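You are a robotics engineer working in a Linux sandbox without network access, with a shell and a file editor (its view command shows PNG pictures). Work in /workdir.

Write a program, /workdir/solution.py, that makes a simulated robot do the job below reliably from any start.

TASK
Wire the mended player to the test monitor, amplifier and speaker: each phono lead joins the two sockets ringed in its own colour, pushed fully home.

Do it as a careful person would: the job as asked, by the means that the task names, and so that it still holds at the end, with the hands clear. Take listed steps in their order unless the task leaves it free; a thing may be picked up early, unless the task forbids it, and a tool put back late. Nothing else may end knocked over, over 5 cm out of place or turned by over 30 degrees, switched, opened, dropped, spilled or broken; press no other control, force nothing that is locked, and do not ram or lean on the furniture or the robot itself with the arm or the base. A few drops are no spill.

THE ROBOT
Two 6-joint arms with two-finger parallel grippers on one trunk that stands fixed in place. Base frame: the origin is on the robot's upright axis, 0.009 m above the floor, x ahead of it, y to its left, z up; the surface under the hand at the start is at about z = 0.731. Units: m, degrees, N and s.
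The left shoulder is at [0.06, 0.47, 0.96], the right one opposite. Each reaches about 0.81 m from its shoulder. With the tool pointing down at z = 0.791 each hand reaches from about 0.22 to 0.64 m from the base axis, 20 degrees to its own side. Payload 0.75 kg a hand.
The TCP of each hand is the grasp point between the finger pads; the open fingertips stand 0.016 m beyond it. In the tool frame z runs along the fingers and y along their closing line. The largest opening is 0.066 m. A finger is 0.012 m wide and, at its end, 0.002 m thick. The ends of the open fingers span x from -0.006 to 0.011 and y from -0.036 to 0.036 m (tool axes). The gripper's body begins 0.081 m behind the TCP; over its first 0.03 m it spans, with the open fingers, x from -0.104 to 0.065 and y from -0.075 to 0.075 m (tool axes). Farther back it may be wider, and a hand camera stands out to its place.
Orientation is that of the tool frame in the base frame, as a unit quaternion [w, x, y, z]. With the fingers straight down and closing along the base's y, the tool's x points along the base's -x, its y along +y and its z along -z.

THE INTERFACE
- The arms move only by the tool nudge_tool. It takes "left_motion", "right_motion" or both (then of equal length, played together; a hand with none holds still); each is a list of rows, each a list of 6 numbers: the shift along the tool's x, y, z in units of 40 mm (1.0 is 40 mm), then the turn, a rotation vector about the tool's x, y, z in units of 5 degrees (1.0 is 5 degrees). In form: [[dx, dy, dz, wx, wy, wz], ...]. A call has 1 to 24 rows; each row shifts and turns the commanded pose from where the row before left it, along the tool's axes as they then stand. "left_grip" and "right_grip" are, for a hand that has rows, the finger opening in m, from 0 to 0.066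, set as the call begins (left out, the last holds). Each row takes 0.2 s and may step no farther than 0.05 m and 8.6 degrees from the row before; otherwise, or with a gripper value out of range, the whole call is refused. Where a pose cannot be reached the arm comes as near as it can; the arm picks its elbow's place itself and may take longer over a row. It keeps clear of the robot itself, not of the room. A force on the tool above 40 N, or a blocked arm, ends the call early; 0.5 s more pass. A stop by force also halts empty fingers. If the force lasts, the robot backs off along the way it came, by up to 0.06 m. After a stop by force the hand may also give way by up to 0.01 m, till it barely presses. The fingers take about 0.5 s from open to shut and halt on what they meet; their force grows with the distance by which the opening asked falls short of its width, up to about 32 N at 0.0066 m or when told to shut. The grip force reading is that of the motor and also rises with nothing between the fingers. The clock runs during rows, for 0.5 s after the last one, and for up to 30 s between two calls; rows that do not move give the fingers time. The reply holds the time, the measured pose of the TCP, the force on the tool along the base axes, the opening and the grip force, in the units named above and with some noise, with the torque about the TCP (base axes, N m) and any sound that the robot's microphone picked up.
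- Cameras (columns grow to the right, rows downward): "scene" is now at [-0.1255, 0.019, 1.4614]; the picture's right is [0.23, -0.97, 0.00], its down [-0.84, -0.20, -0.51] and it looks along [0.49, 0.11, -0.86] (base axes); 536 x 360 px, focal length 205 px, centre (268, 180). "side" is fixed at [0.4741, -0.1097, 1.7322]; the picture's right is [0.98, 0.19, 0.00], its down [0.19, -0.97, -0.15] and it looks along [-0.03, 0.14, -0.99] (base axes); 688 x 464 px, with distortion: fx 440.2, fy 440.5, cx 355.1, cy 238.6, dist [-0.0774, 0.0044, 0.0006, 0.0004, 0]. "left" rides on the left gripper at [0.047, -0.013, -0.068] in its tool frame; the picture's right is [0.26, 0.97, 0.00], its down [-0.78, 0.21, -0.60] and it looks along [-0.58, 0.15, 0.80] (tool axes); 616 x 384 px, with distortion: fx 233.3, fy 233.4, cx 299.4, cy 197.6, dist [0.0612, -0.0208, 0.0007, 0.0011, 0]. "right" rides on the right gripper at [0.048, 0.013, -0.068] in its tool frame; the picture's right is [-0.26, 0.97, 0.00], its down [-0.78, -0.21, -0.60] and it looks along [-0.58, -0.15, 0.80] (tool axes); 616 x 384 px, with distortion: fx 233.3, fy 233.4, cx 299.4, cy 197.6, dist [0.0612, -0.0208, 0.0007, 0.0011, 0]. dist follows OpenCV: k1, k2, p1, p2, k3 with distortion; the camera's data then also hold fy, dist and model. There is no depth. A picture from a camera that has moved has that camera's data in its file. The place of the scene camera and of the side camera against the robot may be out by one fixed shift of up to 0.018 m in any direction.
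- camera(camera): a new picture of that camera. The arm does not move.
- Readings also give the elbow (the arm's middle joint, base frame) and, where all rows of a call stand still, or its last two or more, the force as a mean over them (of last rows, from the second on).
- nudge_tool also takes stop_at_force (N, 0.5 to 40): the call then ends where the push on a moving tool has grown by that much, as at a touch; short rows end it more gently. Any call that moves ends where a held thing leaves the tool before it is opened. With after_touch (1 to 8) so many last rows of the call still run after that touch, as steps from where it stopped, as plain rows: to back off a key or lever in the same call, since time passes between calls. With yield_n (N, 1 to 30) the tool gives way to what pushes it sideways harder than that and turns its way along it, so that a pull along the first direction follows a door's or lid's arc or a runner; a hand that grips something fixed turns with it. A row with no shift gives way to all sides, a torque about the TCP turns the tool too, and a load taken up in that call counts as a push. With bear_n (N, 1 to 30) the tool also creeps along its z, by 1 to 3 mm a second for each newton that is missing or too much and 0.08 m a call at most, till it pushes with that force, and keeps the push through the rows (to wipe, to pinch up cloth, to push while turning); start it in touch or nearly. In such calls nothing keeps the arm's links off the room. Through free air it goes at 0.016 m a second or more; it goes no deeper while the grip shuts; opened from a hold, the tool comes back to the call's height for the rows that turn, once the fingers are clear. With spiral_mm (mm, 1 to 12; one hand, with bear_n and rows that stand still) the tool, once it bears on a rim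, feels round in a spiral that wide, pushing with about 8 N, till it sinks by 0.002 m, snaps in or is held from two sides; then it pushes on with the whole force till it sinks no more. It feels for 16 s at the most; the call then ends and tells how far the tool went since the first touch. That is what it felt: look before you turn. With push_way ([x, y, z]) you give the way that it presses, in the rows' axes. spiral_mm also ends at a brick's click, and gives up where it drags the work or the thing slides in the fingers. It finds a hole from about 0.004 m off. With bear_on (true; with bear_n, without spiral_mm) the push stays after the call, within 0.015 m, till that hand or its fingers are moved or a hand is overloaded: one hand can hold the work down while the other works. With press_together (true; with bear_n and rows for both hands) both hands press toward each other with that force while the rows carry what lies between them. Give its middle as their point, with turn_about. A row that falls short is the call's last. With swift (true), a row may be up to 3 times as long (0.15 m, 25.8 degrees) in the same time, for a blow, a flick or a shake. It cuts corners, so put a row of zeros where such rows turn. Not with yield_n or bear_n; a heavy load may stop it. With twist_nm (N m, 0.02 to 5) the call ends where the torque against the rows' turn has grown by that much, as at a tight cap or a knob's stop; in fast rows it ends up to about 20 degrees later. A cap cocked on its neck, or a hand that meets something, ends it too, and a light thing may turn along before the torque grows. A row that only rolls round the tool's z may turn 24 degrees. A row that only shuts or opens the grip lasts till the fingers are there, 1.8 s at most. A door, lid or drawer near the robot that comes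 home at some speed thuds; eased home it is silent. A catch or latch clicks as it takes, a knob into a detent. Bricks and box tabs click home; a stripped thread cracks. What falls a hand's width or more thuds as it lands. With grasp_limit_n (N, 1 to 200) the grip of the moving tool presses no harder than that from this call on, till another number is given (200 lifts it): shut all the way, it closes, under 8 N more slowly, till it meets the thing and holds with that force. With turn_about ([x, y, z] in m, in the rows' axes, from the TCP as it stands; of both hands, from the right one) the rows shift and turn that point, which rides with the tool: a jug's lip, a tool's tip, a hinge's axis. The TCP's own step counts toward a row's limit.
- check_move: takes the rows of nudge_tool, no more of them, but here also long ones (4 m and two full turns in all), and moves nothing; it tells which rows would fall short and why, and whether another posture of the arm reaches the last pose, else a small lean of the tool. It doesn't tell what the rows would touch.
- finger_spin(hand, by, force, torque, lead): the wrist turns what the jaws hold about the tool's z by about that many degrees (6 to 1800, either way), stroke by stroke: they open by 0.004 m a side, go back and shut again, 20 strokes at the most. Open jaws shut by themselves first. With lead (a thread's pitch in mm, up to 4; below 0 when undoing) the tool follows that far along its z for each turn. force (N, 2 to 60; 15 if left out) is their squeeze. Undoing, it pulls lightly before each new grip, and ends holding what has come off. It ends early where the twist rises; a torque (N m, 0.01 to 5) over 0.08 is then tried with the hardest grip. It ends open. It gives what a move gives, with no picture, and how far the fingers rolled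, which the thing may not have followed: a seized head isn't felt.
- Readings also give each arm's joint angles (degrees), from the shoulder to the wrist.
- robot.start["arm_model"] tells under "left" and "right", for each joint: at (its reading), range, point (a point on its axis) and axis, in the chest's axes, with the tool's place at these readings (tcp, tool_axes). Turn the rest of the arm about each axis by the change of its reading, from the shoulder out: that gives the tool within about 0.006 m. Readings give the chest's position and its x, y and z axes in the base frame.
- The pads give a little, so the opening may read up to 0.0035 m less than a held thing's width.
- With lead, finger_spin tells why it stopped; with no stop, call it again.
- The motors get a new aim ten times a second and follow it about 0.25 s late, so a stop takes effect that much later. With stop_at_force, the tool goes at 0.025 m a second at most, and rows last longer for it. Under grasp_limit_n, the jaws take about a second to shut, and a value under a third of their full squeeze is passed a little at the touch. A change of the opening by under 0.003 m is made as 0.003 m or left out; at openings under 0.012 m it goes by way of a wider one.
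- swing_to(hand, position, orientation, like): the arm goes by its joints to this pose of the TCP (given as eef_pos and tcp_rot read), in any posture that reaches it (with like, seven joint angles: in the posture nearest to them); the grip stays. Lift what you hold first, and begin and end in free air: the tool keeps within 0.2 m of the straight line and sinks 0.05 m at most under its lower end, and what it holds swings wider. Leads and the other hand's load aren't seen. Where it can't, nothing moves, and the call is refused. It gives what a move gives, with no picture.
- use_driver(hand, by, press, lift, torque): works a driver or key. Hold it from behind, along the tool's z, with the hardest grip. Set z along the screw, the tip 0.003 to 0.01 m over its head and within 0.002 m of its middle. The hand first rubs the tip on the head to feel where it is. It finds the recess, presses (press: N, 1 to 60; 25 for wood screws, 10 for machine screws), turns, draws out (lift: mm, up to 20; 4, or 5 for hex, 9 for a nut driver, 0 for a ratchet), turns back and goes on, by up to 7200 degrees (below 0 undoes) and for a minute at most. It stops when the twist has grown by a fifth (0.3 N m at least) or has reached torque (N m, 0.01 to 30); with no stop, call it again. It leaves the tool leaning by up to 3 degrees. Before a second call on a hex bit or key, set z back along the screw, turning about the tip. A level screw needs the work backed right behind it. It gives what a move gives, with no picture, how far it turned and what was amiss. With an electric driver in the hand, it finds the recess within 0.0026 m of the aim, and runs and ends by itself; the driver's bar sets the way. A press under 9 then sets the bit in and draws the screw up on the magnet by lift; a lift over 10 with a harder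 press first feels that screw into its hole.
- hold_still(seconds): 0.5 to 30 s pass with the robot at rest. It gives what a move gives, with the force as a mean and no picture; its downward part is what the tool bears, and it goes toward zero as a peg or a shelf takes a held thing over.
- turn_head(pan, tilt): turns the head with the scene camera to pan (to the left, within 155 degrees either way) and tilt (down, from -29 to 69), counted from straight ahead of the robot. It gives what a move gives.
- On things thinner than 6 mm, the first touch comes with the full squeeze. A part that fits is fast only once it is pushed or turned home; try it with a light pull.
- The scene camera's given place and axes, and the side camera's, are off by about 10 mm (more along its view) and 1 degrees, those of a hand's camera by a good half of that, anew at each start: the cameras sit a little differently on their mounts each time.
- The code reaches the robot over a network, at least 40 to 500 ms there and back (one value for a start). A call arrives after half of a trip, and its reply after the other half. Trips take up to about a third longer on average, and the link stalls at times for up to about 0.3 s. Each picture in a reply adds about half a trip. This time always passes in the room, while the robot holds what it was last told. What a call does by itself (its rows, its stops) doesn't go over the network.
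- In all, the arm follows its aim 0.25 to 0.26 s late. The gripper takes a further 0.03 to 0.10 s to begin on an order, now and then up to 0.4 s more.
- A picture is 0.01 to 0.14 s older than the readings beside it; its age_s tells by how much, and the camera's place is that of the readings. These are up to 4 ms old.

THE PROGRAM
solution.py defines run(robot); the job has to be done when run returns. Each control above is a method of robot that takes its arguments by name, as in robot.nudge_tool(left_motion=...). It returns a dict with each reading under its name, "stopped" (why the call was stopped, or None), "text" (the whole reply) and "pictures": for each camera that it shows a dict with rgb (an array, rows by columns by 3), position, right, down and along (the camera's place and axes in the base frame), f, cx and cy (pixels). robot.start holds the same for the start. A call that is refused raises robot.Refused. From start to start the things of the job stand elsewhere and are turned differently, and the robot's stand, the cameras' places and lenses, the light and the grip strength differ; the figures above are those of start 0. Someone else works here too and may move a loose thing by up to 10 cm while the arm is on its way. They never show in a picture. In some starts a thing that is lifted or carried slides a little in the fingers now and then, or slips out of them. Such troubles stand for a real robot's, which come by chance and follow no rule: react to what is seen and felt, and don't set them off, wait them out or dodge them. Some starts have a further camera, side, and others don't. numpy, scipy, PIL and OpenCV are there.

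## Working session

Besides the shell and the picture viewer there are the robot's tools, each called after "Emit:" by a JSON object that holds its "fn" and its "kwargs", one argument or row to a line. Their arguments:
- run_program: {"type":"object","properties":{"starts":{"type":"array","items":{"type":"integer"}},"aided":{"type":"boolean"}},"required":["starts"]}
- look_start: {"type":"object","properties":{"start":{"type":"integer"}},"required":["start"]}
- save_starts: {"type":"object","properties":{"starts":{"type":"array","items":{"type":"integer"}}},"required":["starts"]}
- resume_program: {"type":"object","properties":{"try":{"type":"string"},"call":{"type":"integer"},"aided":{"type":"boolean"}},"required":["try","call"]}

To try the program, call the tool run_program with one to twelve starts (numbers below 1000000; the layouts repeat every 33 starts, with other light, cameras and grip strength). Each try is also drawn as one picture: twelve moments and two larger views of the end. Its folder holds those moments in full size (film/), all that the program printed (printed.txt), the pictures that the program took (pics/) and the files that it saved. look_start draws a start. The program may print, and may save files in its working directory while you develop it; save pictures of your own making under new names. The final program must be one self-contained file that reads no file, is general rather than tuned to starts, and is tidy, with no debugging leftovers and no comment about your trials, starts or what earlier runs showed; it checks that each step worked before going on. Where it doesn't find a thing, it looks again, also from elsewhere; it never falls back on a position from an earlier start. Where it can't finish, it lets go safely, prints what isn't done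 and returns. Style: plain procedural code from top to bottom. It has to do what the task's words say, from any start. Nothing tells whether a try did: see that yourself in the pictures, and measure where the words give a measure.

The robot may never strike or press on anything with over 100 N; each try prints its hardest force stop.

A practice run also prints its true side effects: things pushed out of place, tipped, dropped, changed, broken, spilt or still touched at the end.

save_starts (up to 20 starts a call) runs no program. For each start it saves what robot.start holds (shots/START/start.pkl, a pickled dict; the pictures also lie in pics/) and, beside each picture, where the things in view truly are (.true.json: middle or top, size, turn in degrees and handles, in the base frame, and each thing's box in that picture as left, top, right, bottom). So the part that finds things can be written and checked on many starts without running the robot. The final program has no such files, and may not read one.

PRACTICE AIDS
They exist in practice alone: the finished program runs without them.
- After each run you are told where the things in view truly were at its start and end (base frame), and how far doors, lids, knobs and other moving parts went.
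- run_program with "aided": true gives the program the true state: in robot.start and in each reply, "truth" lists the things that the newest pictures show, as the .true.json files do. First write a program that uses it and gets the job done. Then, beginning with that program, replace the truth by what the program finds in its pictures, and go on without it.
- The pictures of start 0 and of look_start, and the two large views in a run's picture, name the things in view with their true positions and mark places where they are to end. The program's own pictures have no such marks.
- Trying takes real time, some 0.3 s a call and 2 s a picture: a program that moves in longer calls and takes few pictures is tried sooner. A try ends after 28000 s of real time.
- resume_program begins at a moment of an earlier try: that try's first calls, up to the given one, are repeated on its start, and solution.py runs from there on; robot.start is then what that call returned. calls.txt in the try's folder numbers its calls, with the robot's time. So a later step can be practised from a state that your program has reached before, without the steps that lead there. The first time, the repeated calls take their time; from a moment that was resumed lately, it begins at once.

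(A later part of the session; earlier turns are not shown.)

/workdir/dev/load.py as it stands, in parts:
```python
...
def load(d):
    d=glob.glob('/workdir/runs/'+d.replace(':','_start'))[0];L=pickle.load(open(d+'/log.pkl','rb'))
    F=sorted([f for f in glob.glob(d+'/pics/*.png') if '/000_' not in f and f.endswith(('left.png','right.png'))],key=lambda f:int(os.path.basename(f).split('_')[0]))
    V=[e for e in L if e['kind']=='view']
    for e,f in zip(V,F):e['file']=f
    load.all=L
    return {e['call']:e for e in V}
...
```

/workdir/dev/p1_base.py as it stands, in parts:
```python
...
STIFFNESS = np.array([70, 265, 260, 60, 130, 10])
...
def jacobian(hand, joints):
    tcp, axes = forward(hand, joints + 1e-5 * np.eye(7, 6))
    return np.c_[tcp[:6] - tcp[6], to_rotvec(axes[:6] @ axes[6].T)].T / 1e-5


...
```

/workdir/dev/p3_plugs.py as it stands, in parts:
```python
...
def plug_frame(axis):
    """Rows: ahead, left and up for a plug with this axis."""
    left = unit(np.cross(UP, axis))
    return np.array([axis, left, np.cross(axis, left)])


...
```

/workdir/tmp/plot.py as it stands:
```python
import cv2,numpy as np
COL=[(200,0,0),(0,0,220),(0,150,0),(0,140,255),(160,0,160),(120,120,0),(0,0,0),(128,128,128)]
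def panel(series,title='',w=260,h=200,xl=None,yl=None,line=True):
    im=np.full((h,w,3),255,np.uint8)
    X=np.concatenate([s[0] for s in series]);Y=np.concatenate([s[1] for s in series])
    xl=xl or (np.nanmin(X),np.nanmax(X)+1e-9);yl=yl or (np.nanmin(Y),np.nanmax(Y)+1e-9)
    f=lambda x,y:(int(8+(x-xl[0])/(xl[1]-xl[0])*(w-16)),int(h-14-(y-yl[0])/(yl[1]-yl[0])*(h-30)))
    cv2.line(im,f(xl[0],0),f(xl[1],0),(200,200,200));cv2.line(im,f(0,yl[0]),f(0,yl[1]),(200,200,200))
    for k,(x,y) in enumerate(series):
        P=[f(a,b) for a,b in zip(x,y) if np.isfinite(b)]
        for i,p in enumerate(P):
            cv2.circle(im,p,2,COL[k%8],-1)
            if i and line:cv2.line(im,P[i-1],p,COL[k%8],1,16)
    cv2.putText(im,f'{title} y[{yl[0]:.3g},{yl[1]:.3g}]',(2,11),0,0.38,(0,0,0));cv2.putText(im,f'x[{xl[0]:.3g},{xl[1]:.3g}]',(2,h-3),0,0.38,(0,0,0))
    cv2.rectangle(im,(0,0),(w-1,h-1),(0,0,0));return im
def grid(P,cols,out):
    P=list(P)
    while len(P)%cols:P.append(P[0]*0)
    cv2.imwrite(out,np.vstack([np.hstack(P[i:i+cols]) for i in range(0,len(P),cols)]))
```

View /workdir/tmp/a.png

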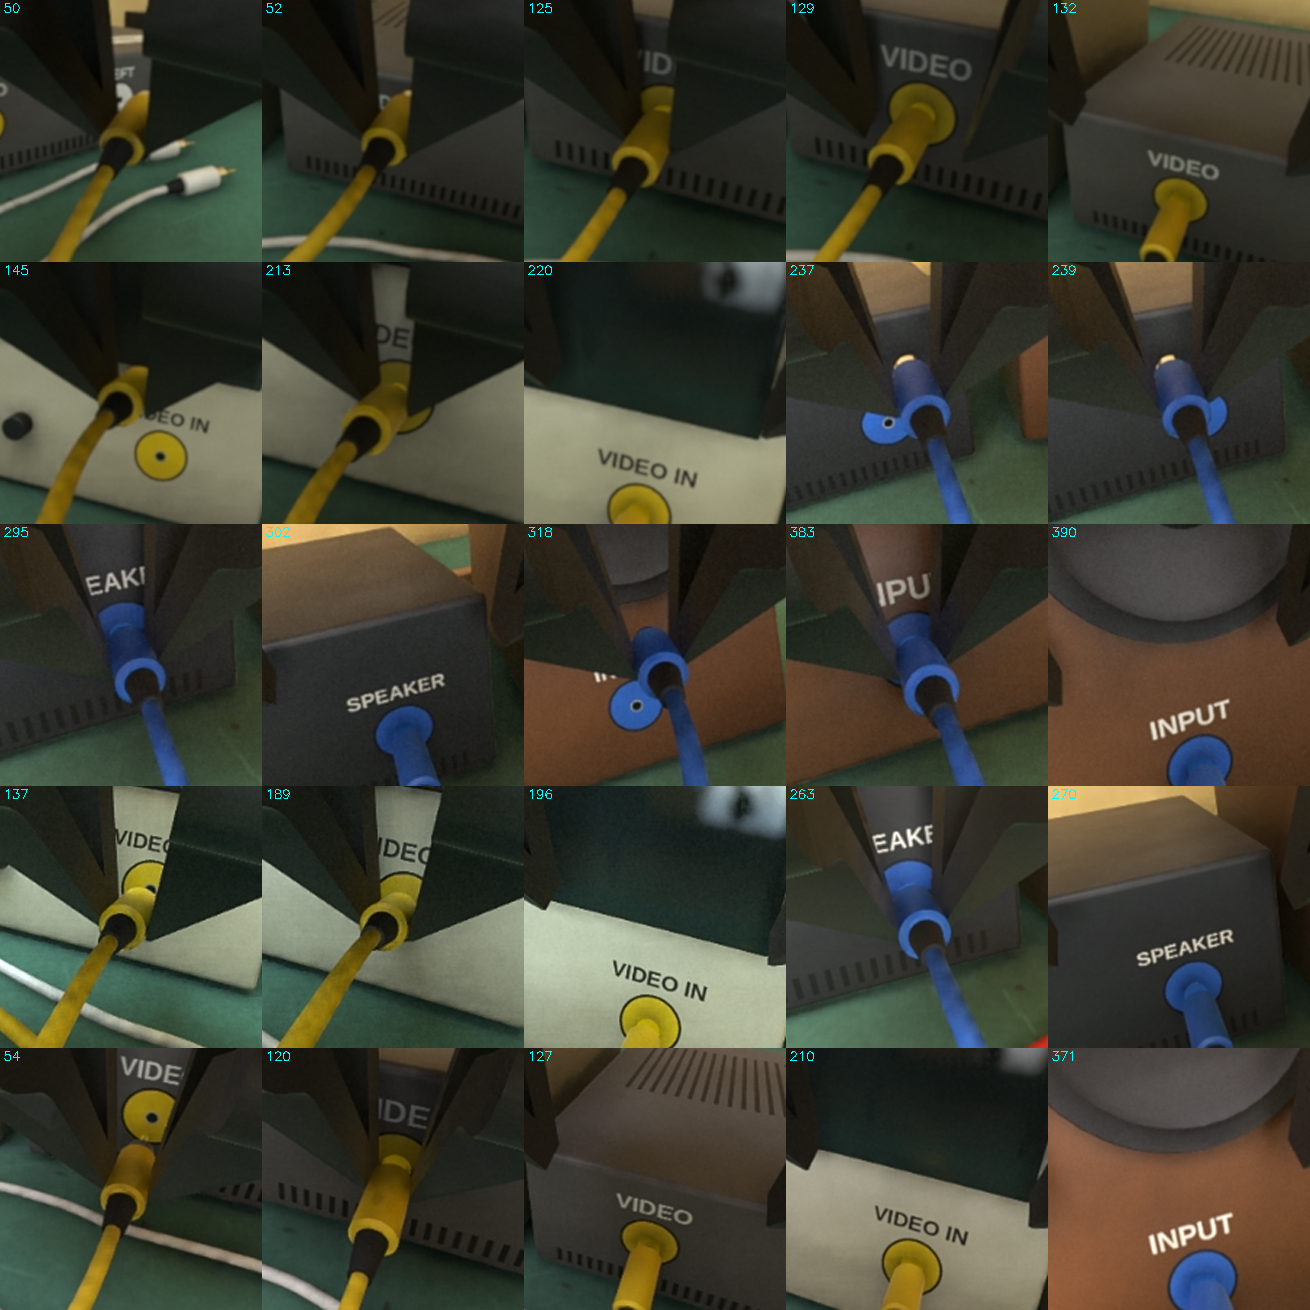

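```bash
cd /workdir
cat > tmp/k.py <<'E'
exec(open('dev/load.py').read())
S=[[] for j in range(6)]
for s in (0,10,19):
    load(f'009:{s}');G=[];last=-99
    for e in load.all:
        if e['kind']=='push':
            if e['call']-last>6:G.append([])
            G[-1].append(e);last=e['call']
    for g in G:
        h=g[0]['hand'];A=[e['arm'][h] for e in g[2:]]
        X=np.array([np.degrees(a['joints']-a['aim']-a['preload']) for a in A]);Y=np.array([jacobian(h,a['joints'])[:3].T@a['force'] for a in A])
        for j in range(5):S[j].append((X[:,j],Y[:,j]))
        w=g[0]['way'];F=np.array([a['force'] for a in A])@plug_frame(w).T;S[5].append((F[:,0],F[:,1]))
        J=jacobian(h,A[0]['joints'])[:3];C=plug_frame(w)@(J/STIFFNESS)@J.T@plug_frame(w).T*1000
        print(s,g[0]['call'],np.array([np.polyfit(X[:,j],Y[:,j],1)[0]*57.3 for j in range(5)]).round(),np.ptp(Y,axis=0)[:5].round(1),C[0],np.diag(C)[1:])
grid([panel(S[j],f'j{j} Nm vs deg',400,280,line=False) for j in range(6)],3,'tmp/a.png')
E
python3 tmp/k.py; grep -h "out of reach" runs/009_start*/printed.txt | head -2
```

```text
0 59 [ 75. 224. 224.  52.  97.] [7.8 6.2 9.  2.4 3.1] [1.9  1.5  0.65] [3.17 1.39]
0 152 [ 75. 207. 205.  38.  71.] [6.9 5.4 8.8 1.3 2.9] [1.2  0.88 0.66] [2.88 1.09]
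0 242 [ 74. 156. 212.  30.  58.] [6.5 4.5 9.5 1.6 1.7] [ 1.35 -1.18  0.67] [3.38 1.29]
0 323 [ 82. 179. 213.  34.  75.] [5.2 4.9 9.6 1.5 2.5] [ 1.3  -0.93  0.63] [2.69 1.05]
10 53 [ 77. 220. 219.  57. 140.] [6.2 4.3 8.4 2.4 3.9] [2.02 1.63 0.64] [3.2  1.44]
10 137 [ 75. 197. 215.  43.  59.] [5.4 4.7 8.3 1.8 1.9] [1.39 1.08 0.57] [2.71 1.12]
10 216 [ 75. 187. 210.  41.  49.] [5.6 5.  9.2 1.7 1.5] [ 1.16 -1.    0.68] [3.46 1.25]
10 288 [ 95. 203. 204.  15.  75.] [3.2 6.6 9.7 0.8 3.2] [ 0.95 -0.47  0.78] [2.99 1.15]
19 54 [ 72. 257. 211.  59. 184.] [7.5 4.8 7.3 2.3 3.1] [2.04 1.4  0.59] [2.76 1.25]
19 149 [ 71. 244. 211.  36.  76.] [5.8 4.8 9.4 1.6 2.9] [1.23 0.84 0.6 ] [2.61 1.01]
19 232 [ 71. 204. 221.  29.  83.] [4.2 4.7 8.6 1.4 1.7] [ 1.18 -1.07  0.72] [3.69 1.34]
19 304 [ 76. 248. 187.   9.  89.] [3.9 5.6 9.6 1.  2.5] [ 1.08 -0.75  0.75] [3.07 1.17]
[49]   !! None ["left hand out of reach, approached as far as the arm can: row 10 (row 10: the arm can't take that pose from this posture; short by 0.006 m and 3.0 degrees)"]
[221]   !! None ["left hand out of reach, approached as far as the arm can: row 5 (row 5: the arm can't take that pose from this posture; short by 0.017 m and 4.0 degrees)"]
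```

View /workdir/tmp/a.png

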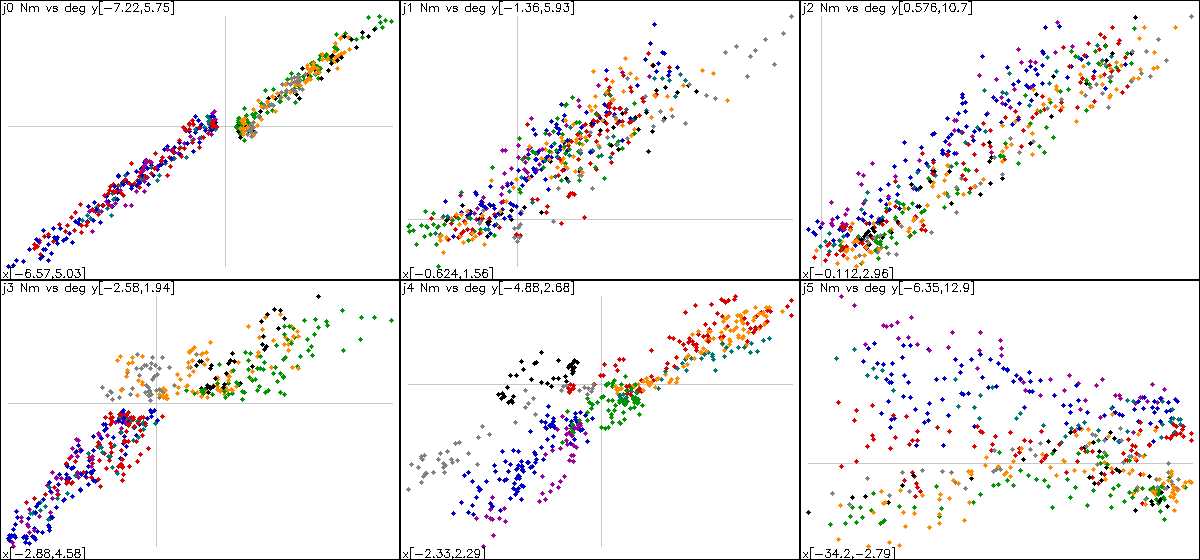

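```bash
cd /workdir && ls dev tmp runs && cat dev/mk.sh
```

```text
dev:
debug.py
e1.py
e2.py
e3.py
e4.py
e5.py
lib0.py
load.py
mk.sh
p1_base.py
p2_vision.py
p3_plugs.py
p4_moves.py
pushes.py
show.py
vis0.py

runs:
003_start0
004_start0
004_start10
004_start19
004_start29
005_start0
005_start10
005_start19
006_start10
007_start0
007_start10
007_start19
008_start0
009_start0
009_start10
009_start19

tmp:
B0.pkl
B10.pkl
B19.pkl
C0.pkl
C10.pkl
C19.pkl
V0.pkl
V10.pkl
V19.pkl
a.png
cal.py
cal2.py
cal3.py
cal4.py
cal5.py
cal6.py
col.py
fing.py
fr.py
fr2.py
fz.py
grip.py
k.py
mont.py
ov.py
plot.py
q.py
scene0.png
scene1.png
scene2.png
side0.png
side1.png
side2.png
t1.py
t2.py
t3.py
t4.py
t5.py
t6.py
t7.py
t8.py
#!/bin/sh
# mk.sh task_part [debug]
cd /workdir; cat dev/p1_base.py dev/p2_vision.py dev/p3_plugs.py dev/p4_moves.py "$@" > solution.py; python3 -c "import ast;ast.parse(open('solution.py').read())"
```

```bash
cd /workdir && cat dev/p1_base.py
```

```text
"""Plug four phono leads into the sockets ringed in their own colours."""
import itertools

import cv2
import numpy as np
from scipy.optimize import least_squares
from scipy.spatial.transform import Rotation

HANDS = ("left", "right")
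SIDE = {"left": 1, "right": -1}
UP = np.array([0.0, 0.0, 1.0])

# The arms. Joint angles are in radians and counted the same way on both sides.
SHOULDER = {hand: np.array([0.06, 0.47 * SIDE[hand], 0.96]) for hand in HANDS}
UPPER_ARM, FOREARM, WRIST_TO_TCP = 0.30585, 0.300, 0.19974
CRANK = np.arctan2(0.05955, 0.300)
JOINT_MIN = np.radians([-170, -100, 22, -168, -100, -168])
JOINT_MAX = np.radians([170, 67, 160, 168, 120, 168])
STICTION = np.radians([0.30, 0.68, 0.50, 0.10, 0.12, 0.10])
STIFFNESS = np.array([70, 265, 260, 60, 130, 10])

# What is known about each arm: command, last reading and calibration.
ARM = {hand: {} for hand in HANDS}


# ---------------------------------------------------------------- geometry

def about(axis, angle):
    """Rotation matrix (or a stack of them) about the x, y or z axis."""
    i, j = {"x": (1, 2), "y": (2, 0), "z": (0, 1)}[axis]
    matrix = np.zeros(np.shape(angle) + (3, 3)) + np.eye(3)
    matrix[..., i, i] = matrix[..., j, j] = np.cos(angle)
    matrix[..., j, i] = np.sin(angle)
    matrix[..., i, j] = -np.sin(angle)
    return matrix


def from_rotvec(vector):
    return Rotation.from_rotvec(vector).as_matrix()


def to_rotvec(matrix):
    return Rotation.from_matrix(matrix).as_rotvec()


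def length(vector):
    return np.linalg.norm(vector, axis=-1)


def unit(vector):
    return vector / length(vector)[..., None]


def wrap(angle):
    return (angle + np.pi) % (2 * np.pi) - np.pi


def direction(heading, rise=0.0):
    return np.array([np.cos(heading) * np.cos(rise), np.sin(heading) * np.cos(rise), np.sin(rise)])


def tool_axes(heading, lean, roll=0.0):
    """Fingers pointing down, leaned toward the heading and rolled about it (both in degrees)."""
    return about("z", heading) @ about("x", np.radians(roll)) @ about("y", np.pi - np.radians(lean))


# -------------------------------------------------------------- kinematics

def chain(hand, joints):
    """Elbow, wrist, TCP and tool axes for one set of joint angles or a stack of them."""
    q = np.moveaxis(joints, -1, 0)
    waist = about("z", q[0])
    forearm = waist @ about("y", q[1] + q[2])
    axes = forearm @ about("z", q[3]) @ about("y", q[4]) @ about("z", q[5])
    elbow = SHOULDER[hand] + UPPER_ARM * (waist @ about("y", q[1] + CRANK))[..., 2]
    wrist = elbow + FOREARM * forearm[..., 2]
    return elbow, wrist, wrist + WRIST_TO_TCP * axes[..., 2], axes


def forward(hand, joints):
    return chain(hand, joints)[2:]


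def jacobian(hand, joints):
    tcp, axes = forward(hand, joints + 1e-5 * np.eye(7, 6))
    return np.c_[tcp[:6] - tcp[6], to_rotvec(axes[:6] @ axes[6].T)].T / 1e-5


def joint_step(hand, joints, shift, turn):
    """The small joint motion for this shift of the TCP; the turn gives way at a straight wrist."""
    weights = np.array([1, 1, 1, 0.05, 0.05, 0.05])
    weighted = jacobian(hand, joints) * weights[:, None]
    damping = np.diag([1e-6, 1e-6, 1e-6, 4e-5, 1e-6, 1e-6])
    return np.linalg.solve(weighted.T @ weighted + damping, weighted.T @ (np.r_[shift, turn] * weights))


def postures(hand, tcp, axes):
    """The sets of joint angles within the limits that reach this pose."""
    wrist = tcp - WRIST_TO_TCP * axes[:, 2] - SHOULDER[hand]
    span = length(wrist)
    if not 0.1 < span < UPPER_ARM + FOREARM:
        return []
    at_shoulder = np.arccos((UPPER_ARM ** 2 + span ** 2 - FOREARM ** 2) / (2 * UPPER_ARM * span))
    at_elbow = np.arccos((UPPER_ARM ** 2 + FOREARM ** 2 - span ** 2) / (2 * UPPER_ARM * FOREARM))
    waist = np.arctan2(wrist[1], wrist[0])
    shoulder = np.arccos(wrist[2] / span) - at_shoulder - CRANK
    elbow = np.pi - at_elbow + CRANK
    rest = (about("z", waist) @ about("y", shoulder + elbow)).T @ axes
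    roll, twist = np.arctan2(rest[1, 2], rest[0, 2]), np.arctan2(rest[2, 1], -rest[2, 0])
    bend = np.arccos(np.clip(rest[2, 2], -1, 1))
    both = wrap(np.array([[waist, shoulder, elbow, roll, bend, twist],
                          [waist, shoulder, elbow, roll + np.pi, -bend, twist + np.pi]]))
    return [q for q in both if np.all((q > JOINT_MIN) & (q < JOINT_MAX))]


def corrected(hand, errors, joints, tcp, axes):
    """The true pose behind a reading, given six joint offsets, the base's shift and the gripper's turn."""
    read_tcp, read_axes = forward(hand, joints)
    true_tcp, true_axes = forward(hand, joints + errors[:6])
    axes = true_axes @ np.swapaxes(read_axes, -1, -2) @ axes @ from_rotvec(errors[9:12])
    return tcp + true_tcp - read_tcp + errors[6:9], axes


def tool_pose(hand):
    arm = ARM[hand]
    return corrected(hand, arm["errors"], arm["joints"], arm["tcp"], arm["axes"])


def true_joints(hand):
    return ARM[hand]["joints"] + ARM[hand]["errors"][:6]


# ------------------------------------------------------------------ motion

def take_reading(hand, reply):
    ARM[hand].update(
        tcp=np.array(reply[hand + "_eef_pos"]),
        axes=Rotation.from_quat(np.roll(reply[hand + "_tcp_rot"], -1)).as_matrix(),
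        joints=np.radians(np.delete(reply[hand + "_joint angles"], 2)) * np.where([1, 0, 0, 1, 0, 1], -SIDE[hand], 1),
        force=np.array(reply[hand + "_force"]),
        opening=reply[hand + "_gripper_width"])


def restart_command(hand):
    """Take the command to be where the arm stands, as at the start and after a call cut short."""
    arm = ARM[hand]
    arm.update(command=(arm["tcp"], arm["axes"]), aim=arm["joints"], preload=np.zeros(6))


def drive(robot, hand, aims, grip=None, pause=0, lead=8):
    """Run the motors through these angles, leading each joint by its stiction. False if cut short."""
    arm = ARM[hand]
    rows = []
    for aim in aims:
        arm["preload"] = np.clip(arm["preload"] + lead * (aim - arm["aim"]), -STICTION, STICTION)
        (old_tcp, old_axes), (tcp, axes) = arm["command"], forward(hand, aim + arm["preload"])
        turn = to_rotvec(old_axes.T @ axes)
        parts = 1 + int(max(length(tcp - old_tcp) / 0.045, length(turn) / 0.145))
        for part in range(parts):
            shift = (tcp - old_tcp) @ old_axes @ from_rotvec(turn * part / parts)
            rows.append((np.r_[shift / 0.04, np.degrees(turn) / 5] / parts).tolist())
        arm.update(command=(tcp, axes), aim=aim)
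    rows += [[0.0] * 6] * pause
    fingers = {} if grip is None else {hand + "_grip": grip}
    for first in range(0, len(rows), 24):
        reply = robot.nudge_tool(**{hand + "_motion": rows[first:first + 24]}, **fingers)
        take_reading(hand, reply)
        if reply["stopped"] or "out of reach" in reply["text"]:
            restart_command(hand)
            return False
    return True
```

```bash
cd /workdir && cat dev/p2_vision.py
```

```text
# ---------------------------------------------------------------- pictures

# The bench from left to right: each device's place along the row, its width and its height.
DEVICE_NAMES = ("monitor", "player", "amplifier", "speaker")
DEVICE_PLACE = np.array([0.235, 0.0, -0.255, -0.450])
DEVICE_WIDTH = np.array([0.170, 0.260, 0.220, 0.130])
DEVICE_HEIGHT = np.array([0.193, 0.069, 0.087, 0.203])
# The sockets: colour, device and distance to the left of the middle of its front.
SOCKET_COLOUR = ("yellow", "yellow", "white", "red", "white", "red", "blue", "blue")
SOCKET_DEVICE = np.array([0, 1, 1, 1, 2, 2, 2, 3])
SOCKET_OFFSET = np.array([-0.035, 0.075, -0.015, -0.075, 0.070, 0.010, -0.070, 0.010])
SOCKET_HEIGHT, RING_RADIUS = 0.037, 0.0115
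BENCH = {}


def take_picture(robot, hand):
    """A hand camera's picture, scaled to the brightness of the mat, with the arm's readings."""
    arm = ARM[hand]
    picture = robot.camera(camera=hand)["pictures"][hand]
    rgb = picture["rgb"].astype(np.float32)
    red, green, blue = cv2.split(rgb)
    mat = (green > 1.15 * red) & (green > 0.95 * blue) & (green > 45)
    axes = picture_axes(picture) @ arm["given_mount"][1].T
    return dict(hand=hand, joints=arm["joints"], opening=arm["opening"], axes=axes,
                tcp=picture["position"] - axes @ arm["given_mount"][0],
                rgb=rgb / np.median(green[mat] if mat.mean() > 0.02 else green),
                lens=np.array([[picture["f"], 0, picture["cx"]],
                               [0, picture.get("fy", picture["f"]), picture["cy"]], [0, 0, 1.0]]),
                distortion=np.array(picture.get("dist", np.zeros(5)), float))


def picture_axes(picture):
    return from_rotvec(to_rotvec(np.c_[picture["right"], picture["down"], picture["along"]]))


def camera_pose(view):
    arm = ARM[view["hand"]]
    tcp, axes = corrected(view["hand"], arm["errors"], view["joints"], view["tcp"], view["axes"])
    return tcp + axes @ arm["mount"][0], axes @ arm["mount"][1]


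def pixels(view, camera, points):
    """Where points appear to a camera whose position and axes are given in the same frame."""
    x, y, z = np.moveaxis((points - camera[0]) @ camera[1], -1, 0)
    x, y = x / np.maximum(z, 1e-3), y / np.maximum(z, 1e-3)
    k1, k2, p1, p2, k3 = view["distortion"]
    r2 = np.minimum(x * x + y * y, 3)
    gain = 1 + r2 * (k1 + r2 * (k2 + r2 * k3)) + np.clip(2 * p1 * y + 2 * p2 * x, -0.1, 0.1)
    return np.stack([x * gain + p2 * r2, y * gain + p1 * r2], -1) @ view["lens"][:2, :2] + view["lens"][:2, 2]


def rays(view, points):
    """Lines of sight through these pixels, in the camera's axes."""
    flat = cv2.undistortPointsIter(points[:, None], view["lens"], view["distortion"], None, None, (3, 20, 1e-6))
    return np.c_[flat[:, 0], np.ones(len(points))]


def sample(image, points):
    return cv2.remap(image, points.astype(np.float32), None, cv2.INTER_LINEAR, borderMode=cv2.BORDER_REPLICATE)


def strength(rgb, colour):
    """How strongly each pixel shows this colour: about 1 on a well-lit plug or ring, 0 on the mat."""
    red, green, blue = cv2.split(cv2.GaussianBlur(rgb, (0, 0), 0.7))
    if colour == "yellow":
        return np.minimum(red, 1.15 * green) - 1.5 * blue
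    if colour == "red":
        return red - 1.6 * np.maximum(green, blue)
    if colour == "blue":
        return 1.5 * (blue - 0.5 * red - 0.7 * green)
    grey = np.minimum(np.minimum(red, green), 1.25 * blue)
    return 0.6 * (grey - 2 * np.maximum(green - red, 0) - 0.7 * np.maximum(red - 1.35 * blue, 0)) - 0.15


def find_edges(image, points, normals, reach):
    """The steepest fall (or change of colour) along each normal: its place and its steepness."""
    steps = np.arange(-reach, reach + 0.01, 0.25)
    fall = -np.diff(sample(image, points[:, None] + normals[:, None] * steps[:, None]), axis=1)
    if fall.ndim == 3:
        fall = length(fall)
    near_peak = abs(np.arange(fall.shape[1]) - fall.argmax(1)[:, None]) < 10
    weights = np.maximum(fall - 0.4 * fall.max(1)[:, None], 1e-9) * near_peak
    return points + normals * (weights @ (steps[1:] - 0.125) / weights.sum(1))[:, None], 4 * fall.max(1)


# ------------------------------------------- the cameras against the fingers

def finger_outline(opening):
    """Points on the fingertips' outline in the tool frame, and the outline's direction there."""
    edges = (([-0.001, 0, 0.016], [0.369, -0.103, 1], np.linspace(-0.035, -0.002, 14)),
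             ([-0.001, 0, 0.016], [1, 0, 0], np.linspace(0.0015, 0.008, 8)),
             ([0.0086, 0.0018, 0.016], [0.21, 0.427, -1], np.linspace(0.002, 0.022, 12)))
    points = np.vstack([corner + np.outer(run, way) for corner, way, run in edges]) + [0, opening / 2, 0]
    ways = np.vstack([np.tile(way, (len(run), 1)) for _, way, run in edges])
    return np.vstack([points, points * [1, -1, 1]]), np.vstack([ways, ways * [-1, 1, -1]])


def fit_mount(hand, views):
    """Find where the camera really sits on the hand from the outline of the black fingers."""
    view, (position, axes) = views[0], ARM[hand]["given_mount"]
    image = cv2.GaussianBlur(np.mean([np.minimum(v["rgb"][..., 1], 1) for v in views], 0), (0, 0), 0.8)
    points, ways = finger_outline(view["opening"])

    def mount(change):
        return position + change[:3], from_rotvec(change[3:]) @ axes

    normals = unit(pixels(view, (position, axes), points + 1e-4 * ways) - pixels(view, (position, axes), points))
    normals = normals[:, ::-1] * [1, -1]
    shifts = np.array(list(itertools.product(np.arange(-0.015, 0.0151, 0.0015), repeat=3)))
    outlines = pixels(view, (position, axes), points - shifts[:, None])
    contrast = (sample(image, outlines + 4 * normals) - sample(image, outlines - 4 * normals)).mean(1)
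    change = np.r_[shifts[np.argmax(contrast - 100 * length(shifts) ** 2)], 0, 0, 0]
    for reach in (6, 4, 3, 3):
        found, _ = find_edges(-image, pixels(view, mount(change), points), normals, reach)
        change = least_squares(
            lambda x: np.r_[((pixels(view, mount(x), points) - found) * normals).sum(1), x[3:] / 0.01],
            change, loss="cauchy", f_scale=reach / 6, x_scale="jac").x
    ARM[hand]["mount"] = mount(change)


# ------------------------------------------------------------- the sockets

def ellipse_points(ellipse):
    """Points round an OpenCV ellipse, their normals and the matrix that maps it to the unit circle."""
    turn = np.linspace(0, 2 * np.pi, 48, endpoint=False)
    circle = np.c_[np.cos(turn), np.sin(turn)]
    shape = about("z", np.radians(ellipse[2]))[:2, :2] * np.array(ellipse[1]) / 2
    return ellipse[0] + circle @ shape.T, unit(circle @ np.linalg.inv(shape)), np.linalg.inv(shape)


def ring_outline(image, contour):
    """The exact outline of a blob if it is an ellipse with a dark middle."""
    if len(contour) < 20 or cv2.contourArea(contour, True) > -30:
        return None
    ellipse = cv2.fitEllipse(contour)
    short, long = sorted(ellipse[1])
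    if not (short > 6 and long < 150 and abs(4 * cv2.contourArea(contour) / (np.pi * short * long) - 1) < 0.05):
        return None
    found, _ = find_edges(image, *ellipse_points(ellipse)[:2], 3)
    ellipse = cv2.fitEllipse(found.astype(np.float32))
    points, _, to_circle = ellipse_points(ellipse)
    spokes = found - ellipse[0]
    scatter = np.std(length(spokes) * (1 - 1 / length(spokes @ to_circle.T)))
    middle, band = sample(image, ellipse[0] + np.multiply.outer([0, 0.6], spokes))
    return points[::4] if scatter < 0.13 + 0.003 * long and middle[0] < 0.9 * np.percentile(band, 30) else None


def find_rings(view):
    """The coloured socket rings in a picture, as lines of sight to their outlines."""
    rings = []
    for colour in dict.fromkeys(SOCKET_COLOUR):
        image, middles = strength(view["rgb"], colour), []
        for level in (0.9, 0.65, 0.45, 0.3, 0.2, 0.12):
            for contour in cv2.findContours(np.uint8(image > level), cv2.RETR_LIST, cv2.CHAIN_APPROX_NONE)[0]:
                outline = ring_outline(image, contour)
                if outline is not None and all(length(outline.mean(0) - middle) > 5 for middle in middles):
                    middles.append(outline.mean(0))
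                    rings.append(dict(colour=colour, view=view, rays=rays(view, outline)))
    return rings


def ring_position(ring):
    """A ring's rough place, from its direction and apparent size."""
    position, axes = camera_pose(ring["view"])
    sights = unit(ring["rays"])
    spread = np.sqrt(2 * np.linalg.eigvalsh(np.cov(sights.T, bias=True))[-1])
    return position + axes @ unit(sights.mean(0)) * RING_RADIUS / spread


def ring_misfit(position, axes, sights, centre, yaw):
    """How far lines of sight pass from the outline of upright rings, in milliradians."""
    normal = np.stack([np.cos(yaw), np.sin(yaw), 0 * yaw], -1)[..., None, :]
    sights = sights @ np.swapaxes(axes, -1, -2)
    toward = (centre - position)[..., None, :]
    facing = np.maximum((sights * normal).sum(-1, keepdims=True), 0.02)
    depth = (toward * normal).sum(-1, keepdims=True) / facing
    spokes = depth * sights - toward
    slope = (unit(spokes) - normal * (unit(spokes) * sights).sum(-1, keepdims=True) / facing) @ axes[..., :2]
    return 1000 * (length(spokes) - RING_RADIUS) / length(slope * depth)


def socket_places(devices, height):
    x, y, yaw = devices[SOCKET_DEVICE].T
    return np.c_[x - SOCKET_OFFSET * np.sin(yaw), y + SOCKET_OFFSET * np.cos(yaw), np.full(len(x), height)]


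def match_rings(rings, places, tolerance):
    """Pairs of a ring and the socket of its colour that lies within the tolerance."""
    pairs = []
    for ring in rings:
        distances = length(places - ring_position(ring)) + (np.array(SOCKET_COLOUR) != ring["colour"])
        if distances.min() < tolerance:
            pairs.append((ring, distances.argmin()))
    return pairs


def guess_bench(rings):
    """Place a straight row of devices where it explains the most rings."""
    row = np.c_[np.zeros(4), DEVICE_PLACE, np.zeros(4)]
    guesses = [(row + (ring_position(ring) - place) * [1, 1, 0], ring_position(ring)[2])
               for ring in rings for place, colour in zip(socket_places(row, 0), SOCKET_COLOUR)
               if colour == ring["colour"]]
    BENCH["devices"], BENCH["height"] = max(guesses, key=lambda guess: sum(
        len(match_rings(rings, socket_places(*guess), tolerance)) for tolerance in (0.04, 0.07)))


def calibrate(rings, tolerance):
    """Fit the devices' places and both arms' joint offsets to all the rings seen. Gives the matches."""
    pairs = match_rings(rings, socket_places(BENCH["devices"], BENCH["height"]), tolerance)
    seen = {hand: [np.array(column) for column in zip(*[
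        (ring["view"]["joints"], ring["view"]["tcp"], ring["view"]["axes"], ring["rays"], socket)
        for ring, socket in pairs if ring["view"]["hand"] == hand])] for hand in HANDS}
    arm_spread = np.r_[np.radians([1, 1, 1, 2.5, 2.5, 2.5]), 0.002, 0.002, 0.002, 0.01, 0.01, 0.01]
    row_spread = np.array([[0.02, 0.02, 0.15], [1, 1, 1], [0.002, 0.002, 0.005], [0.02, 0.02, 0.15]])

    def misfit(x, exact):
        devices, arms = x[:12].reshape(4, 3), x[13:].reshape(2, -1)
        in_row = (devices - devices[1]) @ about("z", devices[1, 2]) - np.outer(DEVICE_PLACE, [0, 1, 0])
        parts = [arms / arm_spread, in_row / row_spread]
        for hand, arm in zip(HANDS, arms):
            if seen[hand]:
                joints, tcp, axes, sights, sockets = seen[hand]
                tcp, axes = corrected(hand, arm, joints, tcp, axes)
                position, axes = tcp + axes @ ARM[hand]["mount"][0], axes @ ARM[hand]["mount"][1]
                centres = socket_places(devices, x[12])[sockets]
                if exact:
                    parts.append(ring_misfit(position, axes, sights, centres, devices[SOCKET_DEVICE[sockets], 2]) / 4)
                else:
                    parts.append(200 * (unit((centres - position)[:, None] @ axes)[:, 0] - unit(sights.mean(1))))
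        return np.concatenate([part.ravel() for part in parts])

    x = np.concatenate([BENCH["devices"].ravel(), [BENCH["height"]]] + [ARM[hand]["errors"] for hand in HANDS])
    for exact in (False, True):
        x = least_squares(misfit, x, args=(exact,), loss="soft_l1", f_scale=2, x_scale="jac", max_nfev=30).x
    BENCH.update(devices=x[:12].reshape(4, 3), height=x[12], table=x[12] - SOCKET_HEIGHT)
    for hand, arm in zip(HANDS, x[13:].reshape(2, -1)):
        ARM[hand]["errors"] = arm
    DEBUG("calibrate", len(rings), len(pairs), np.sqrt(np.mean(misfit(x, True)[36:] ** 2)))
    return pairs
```

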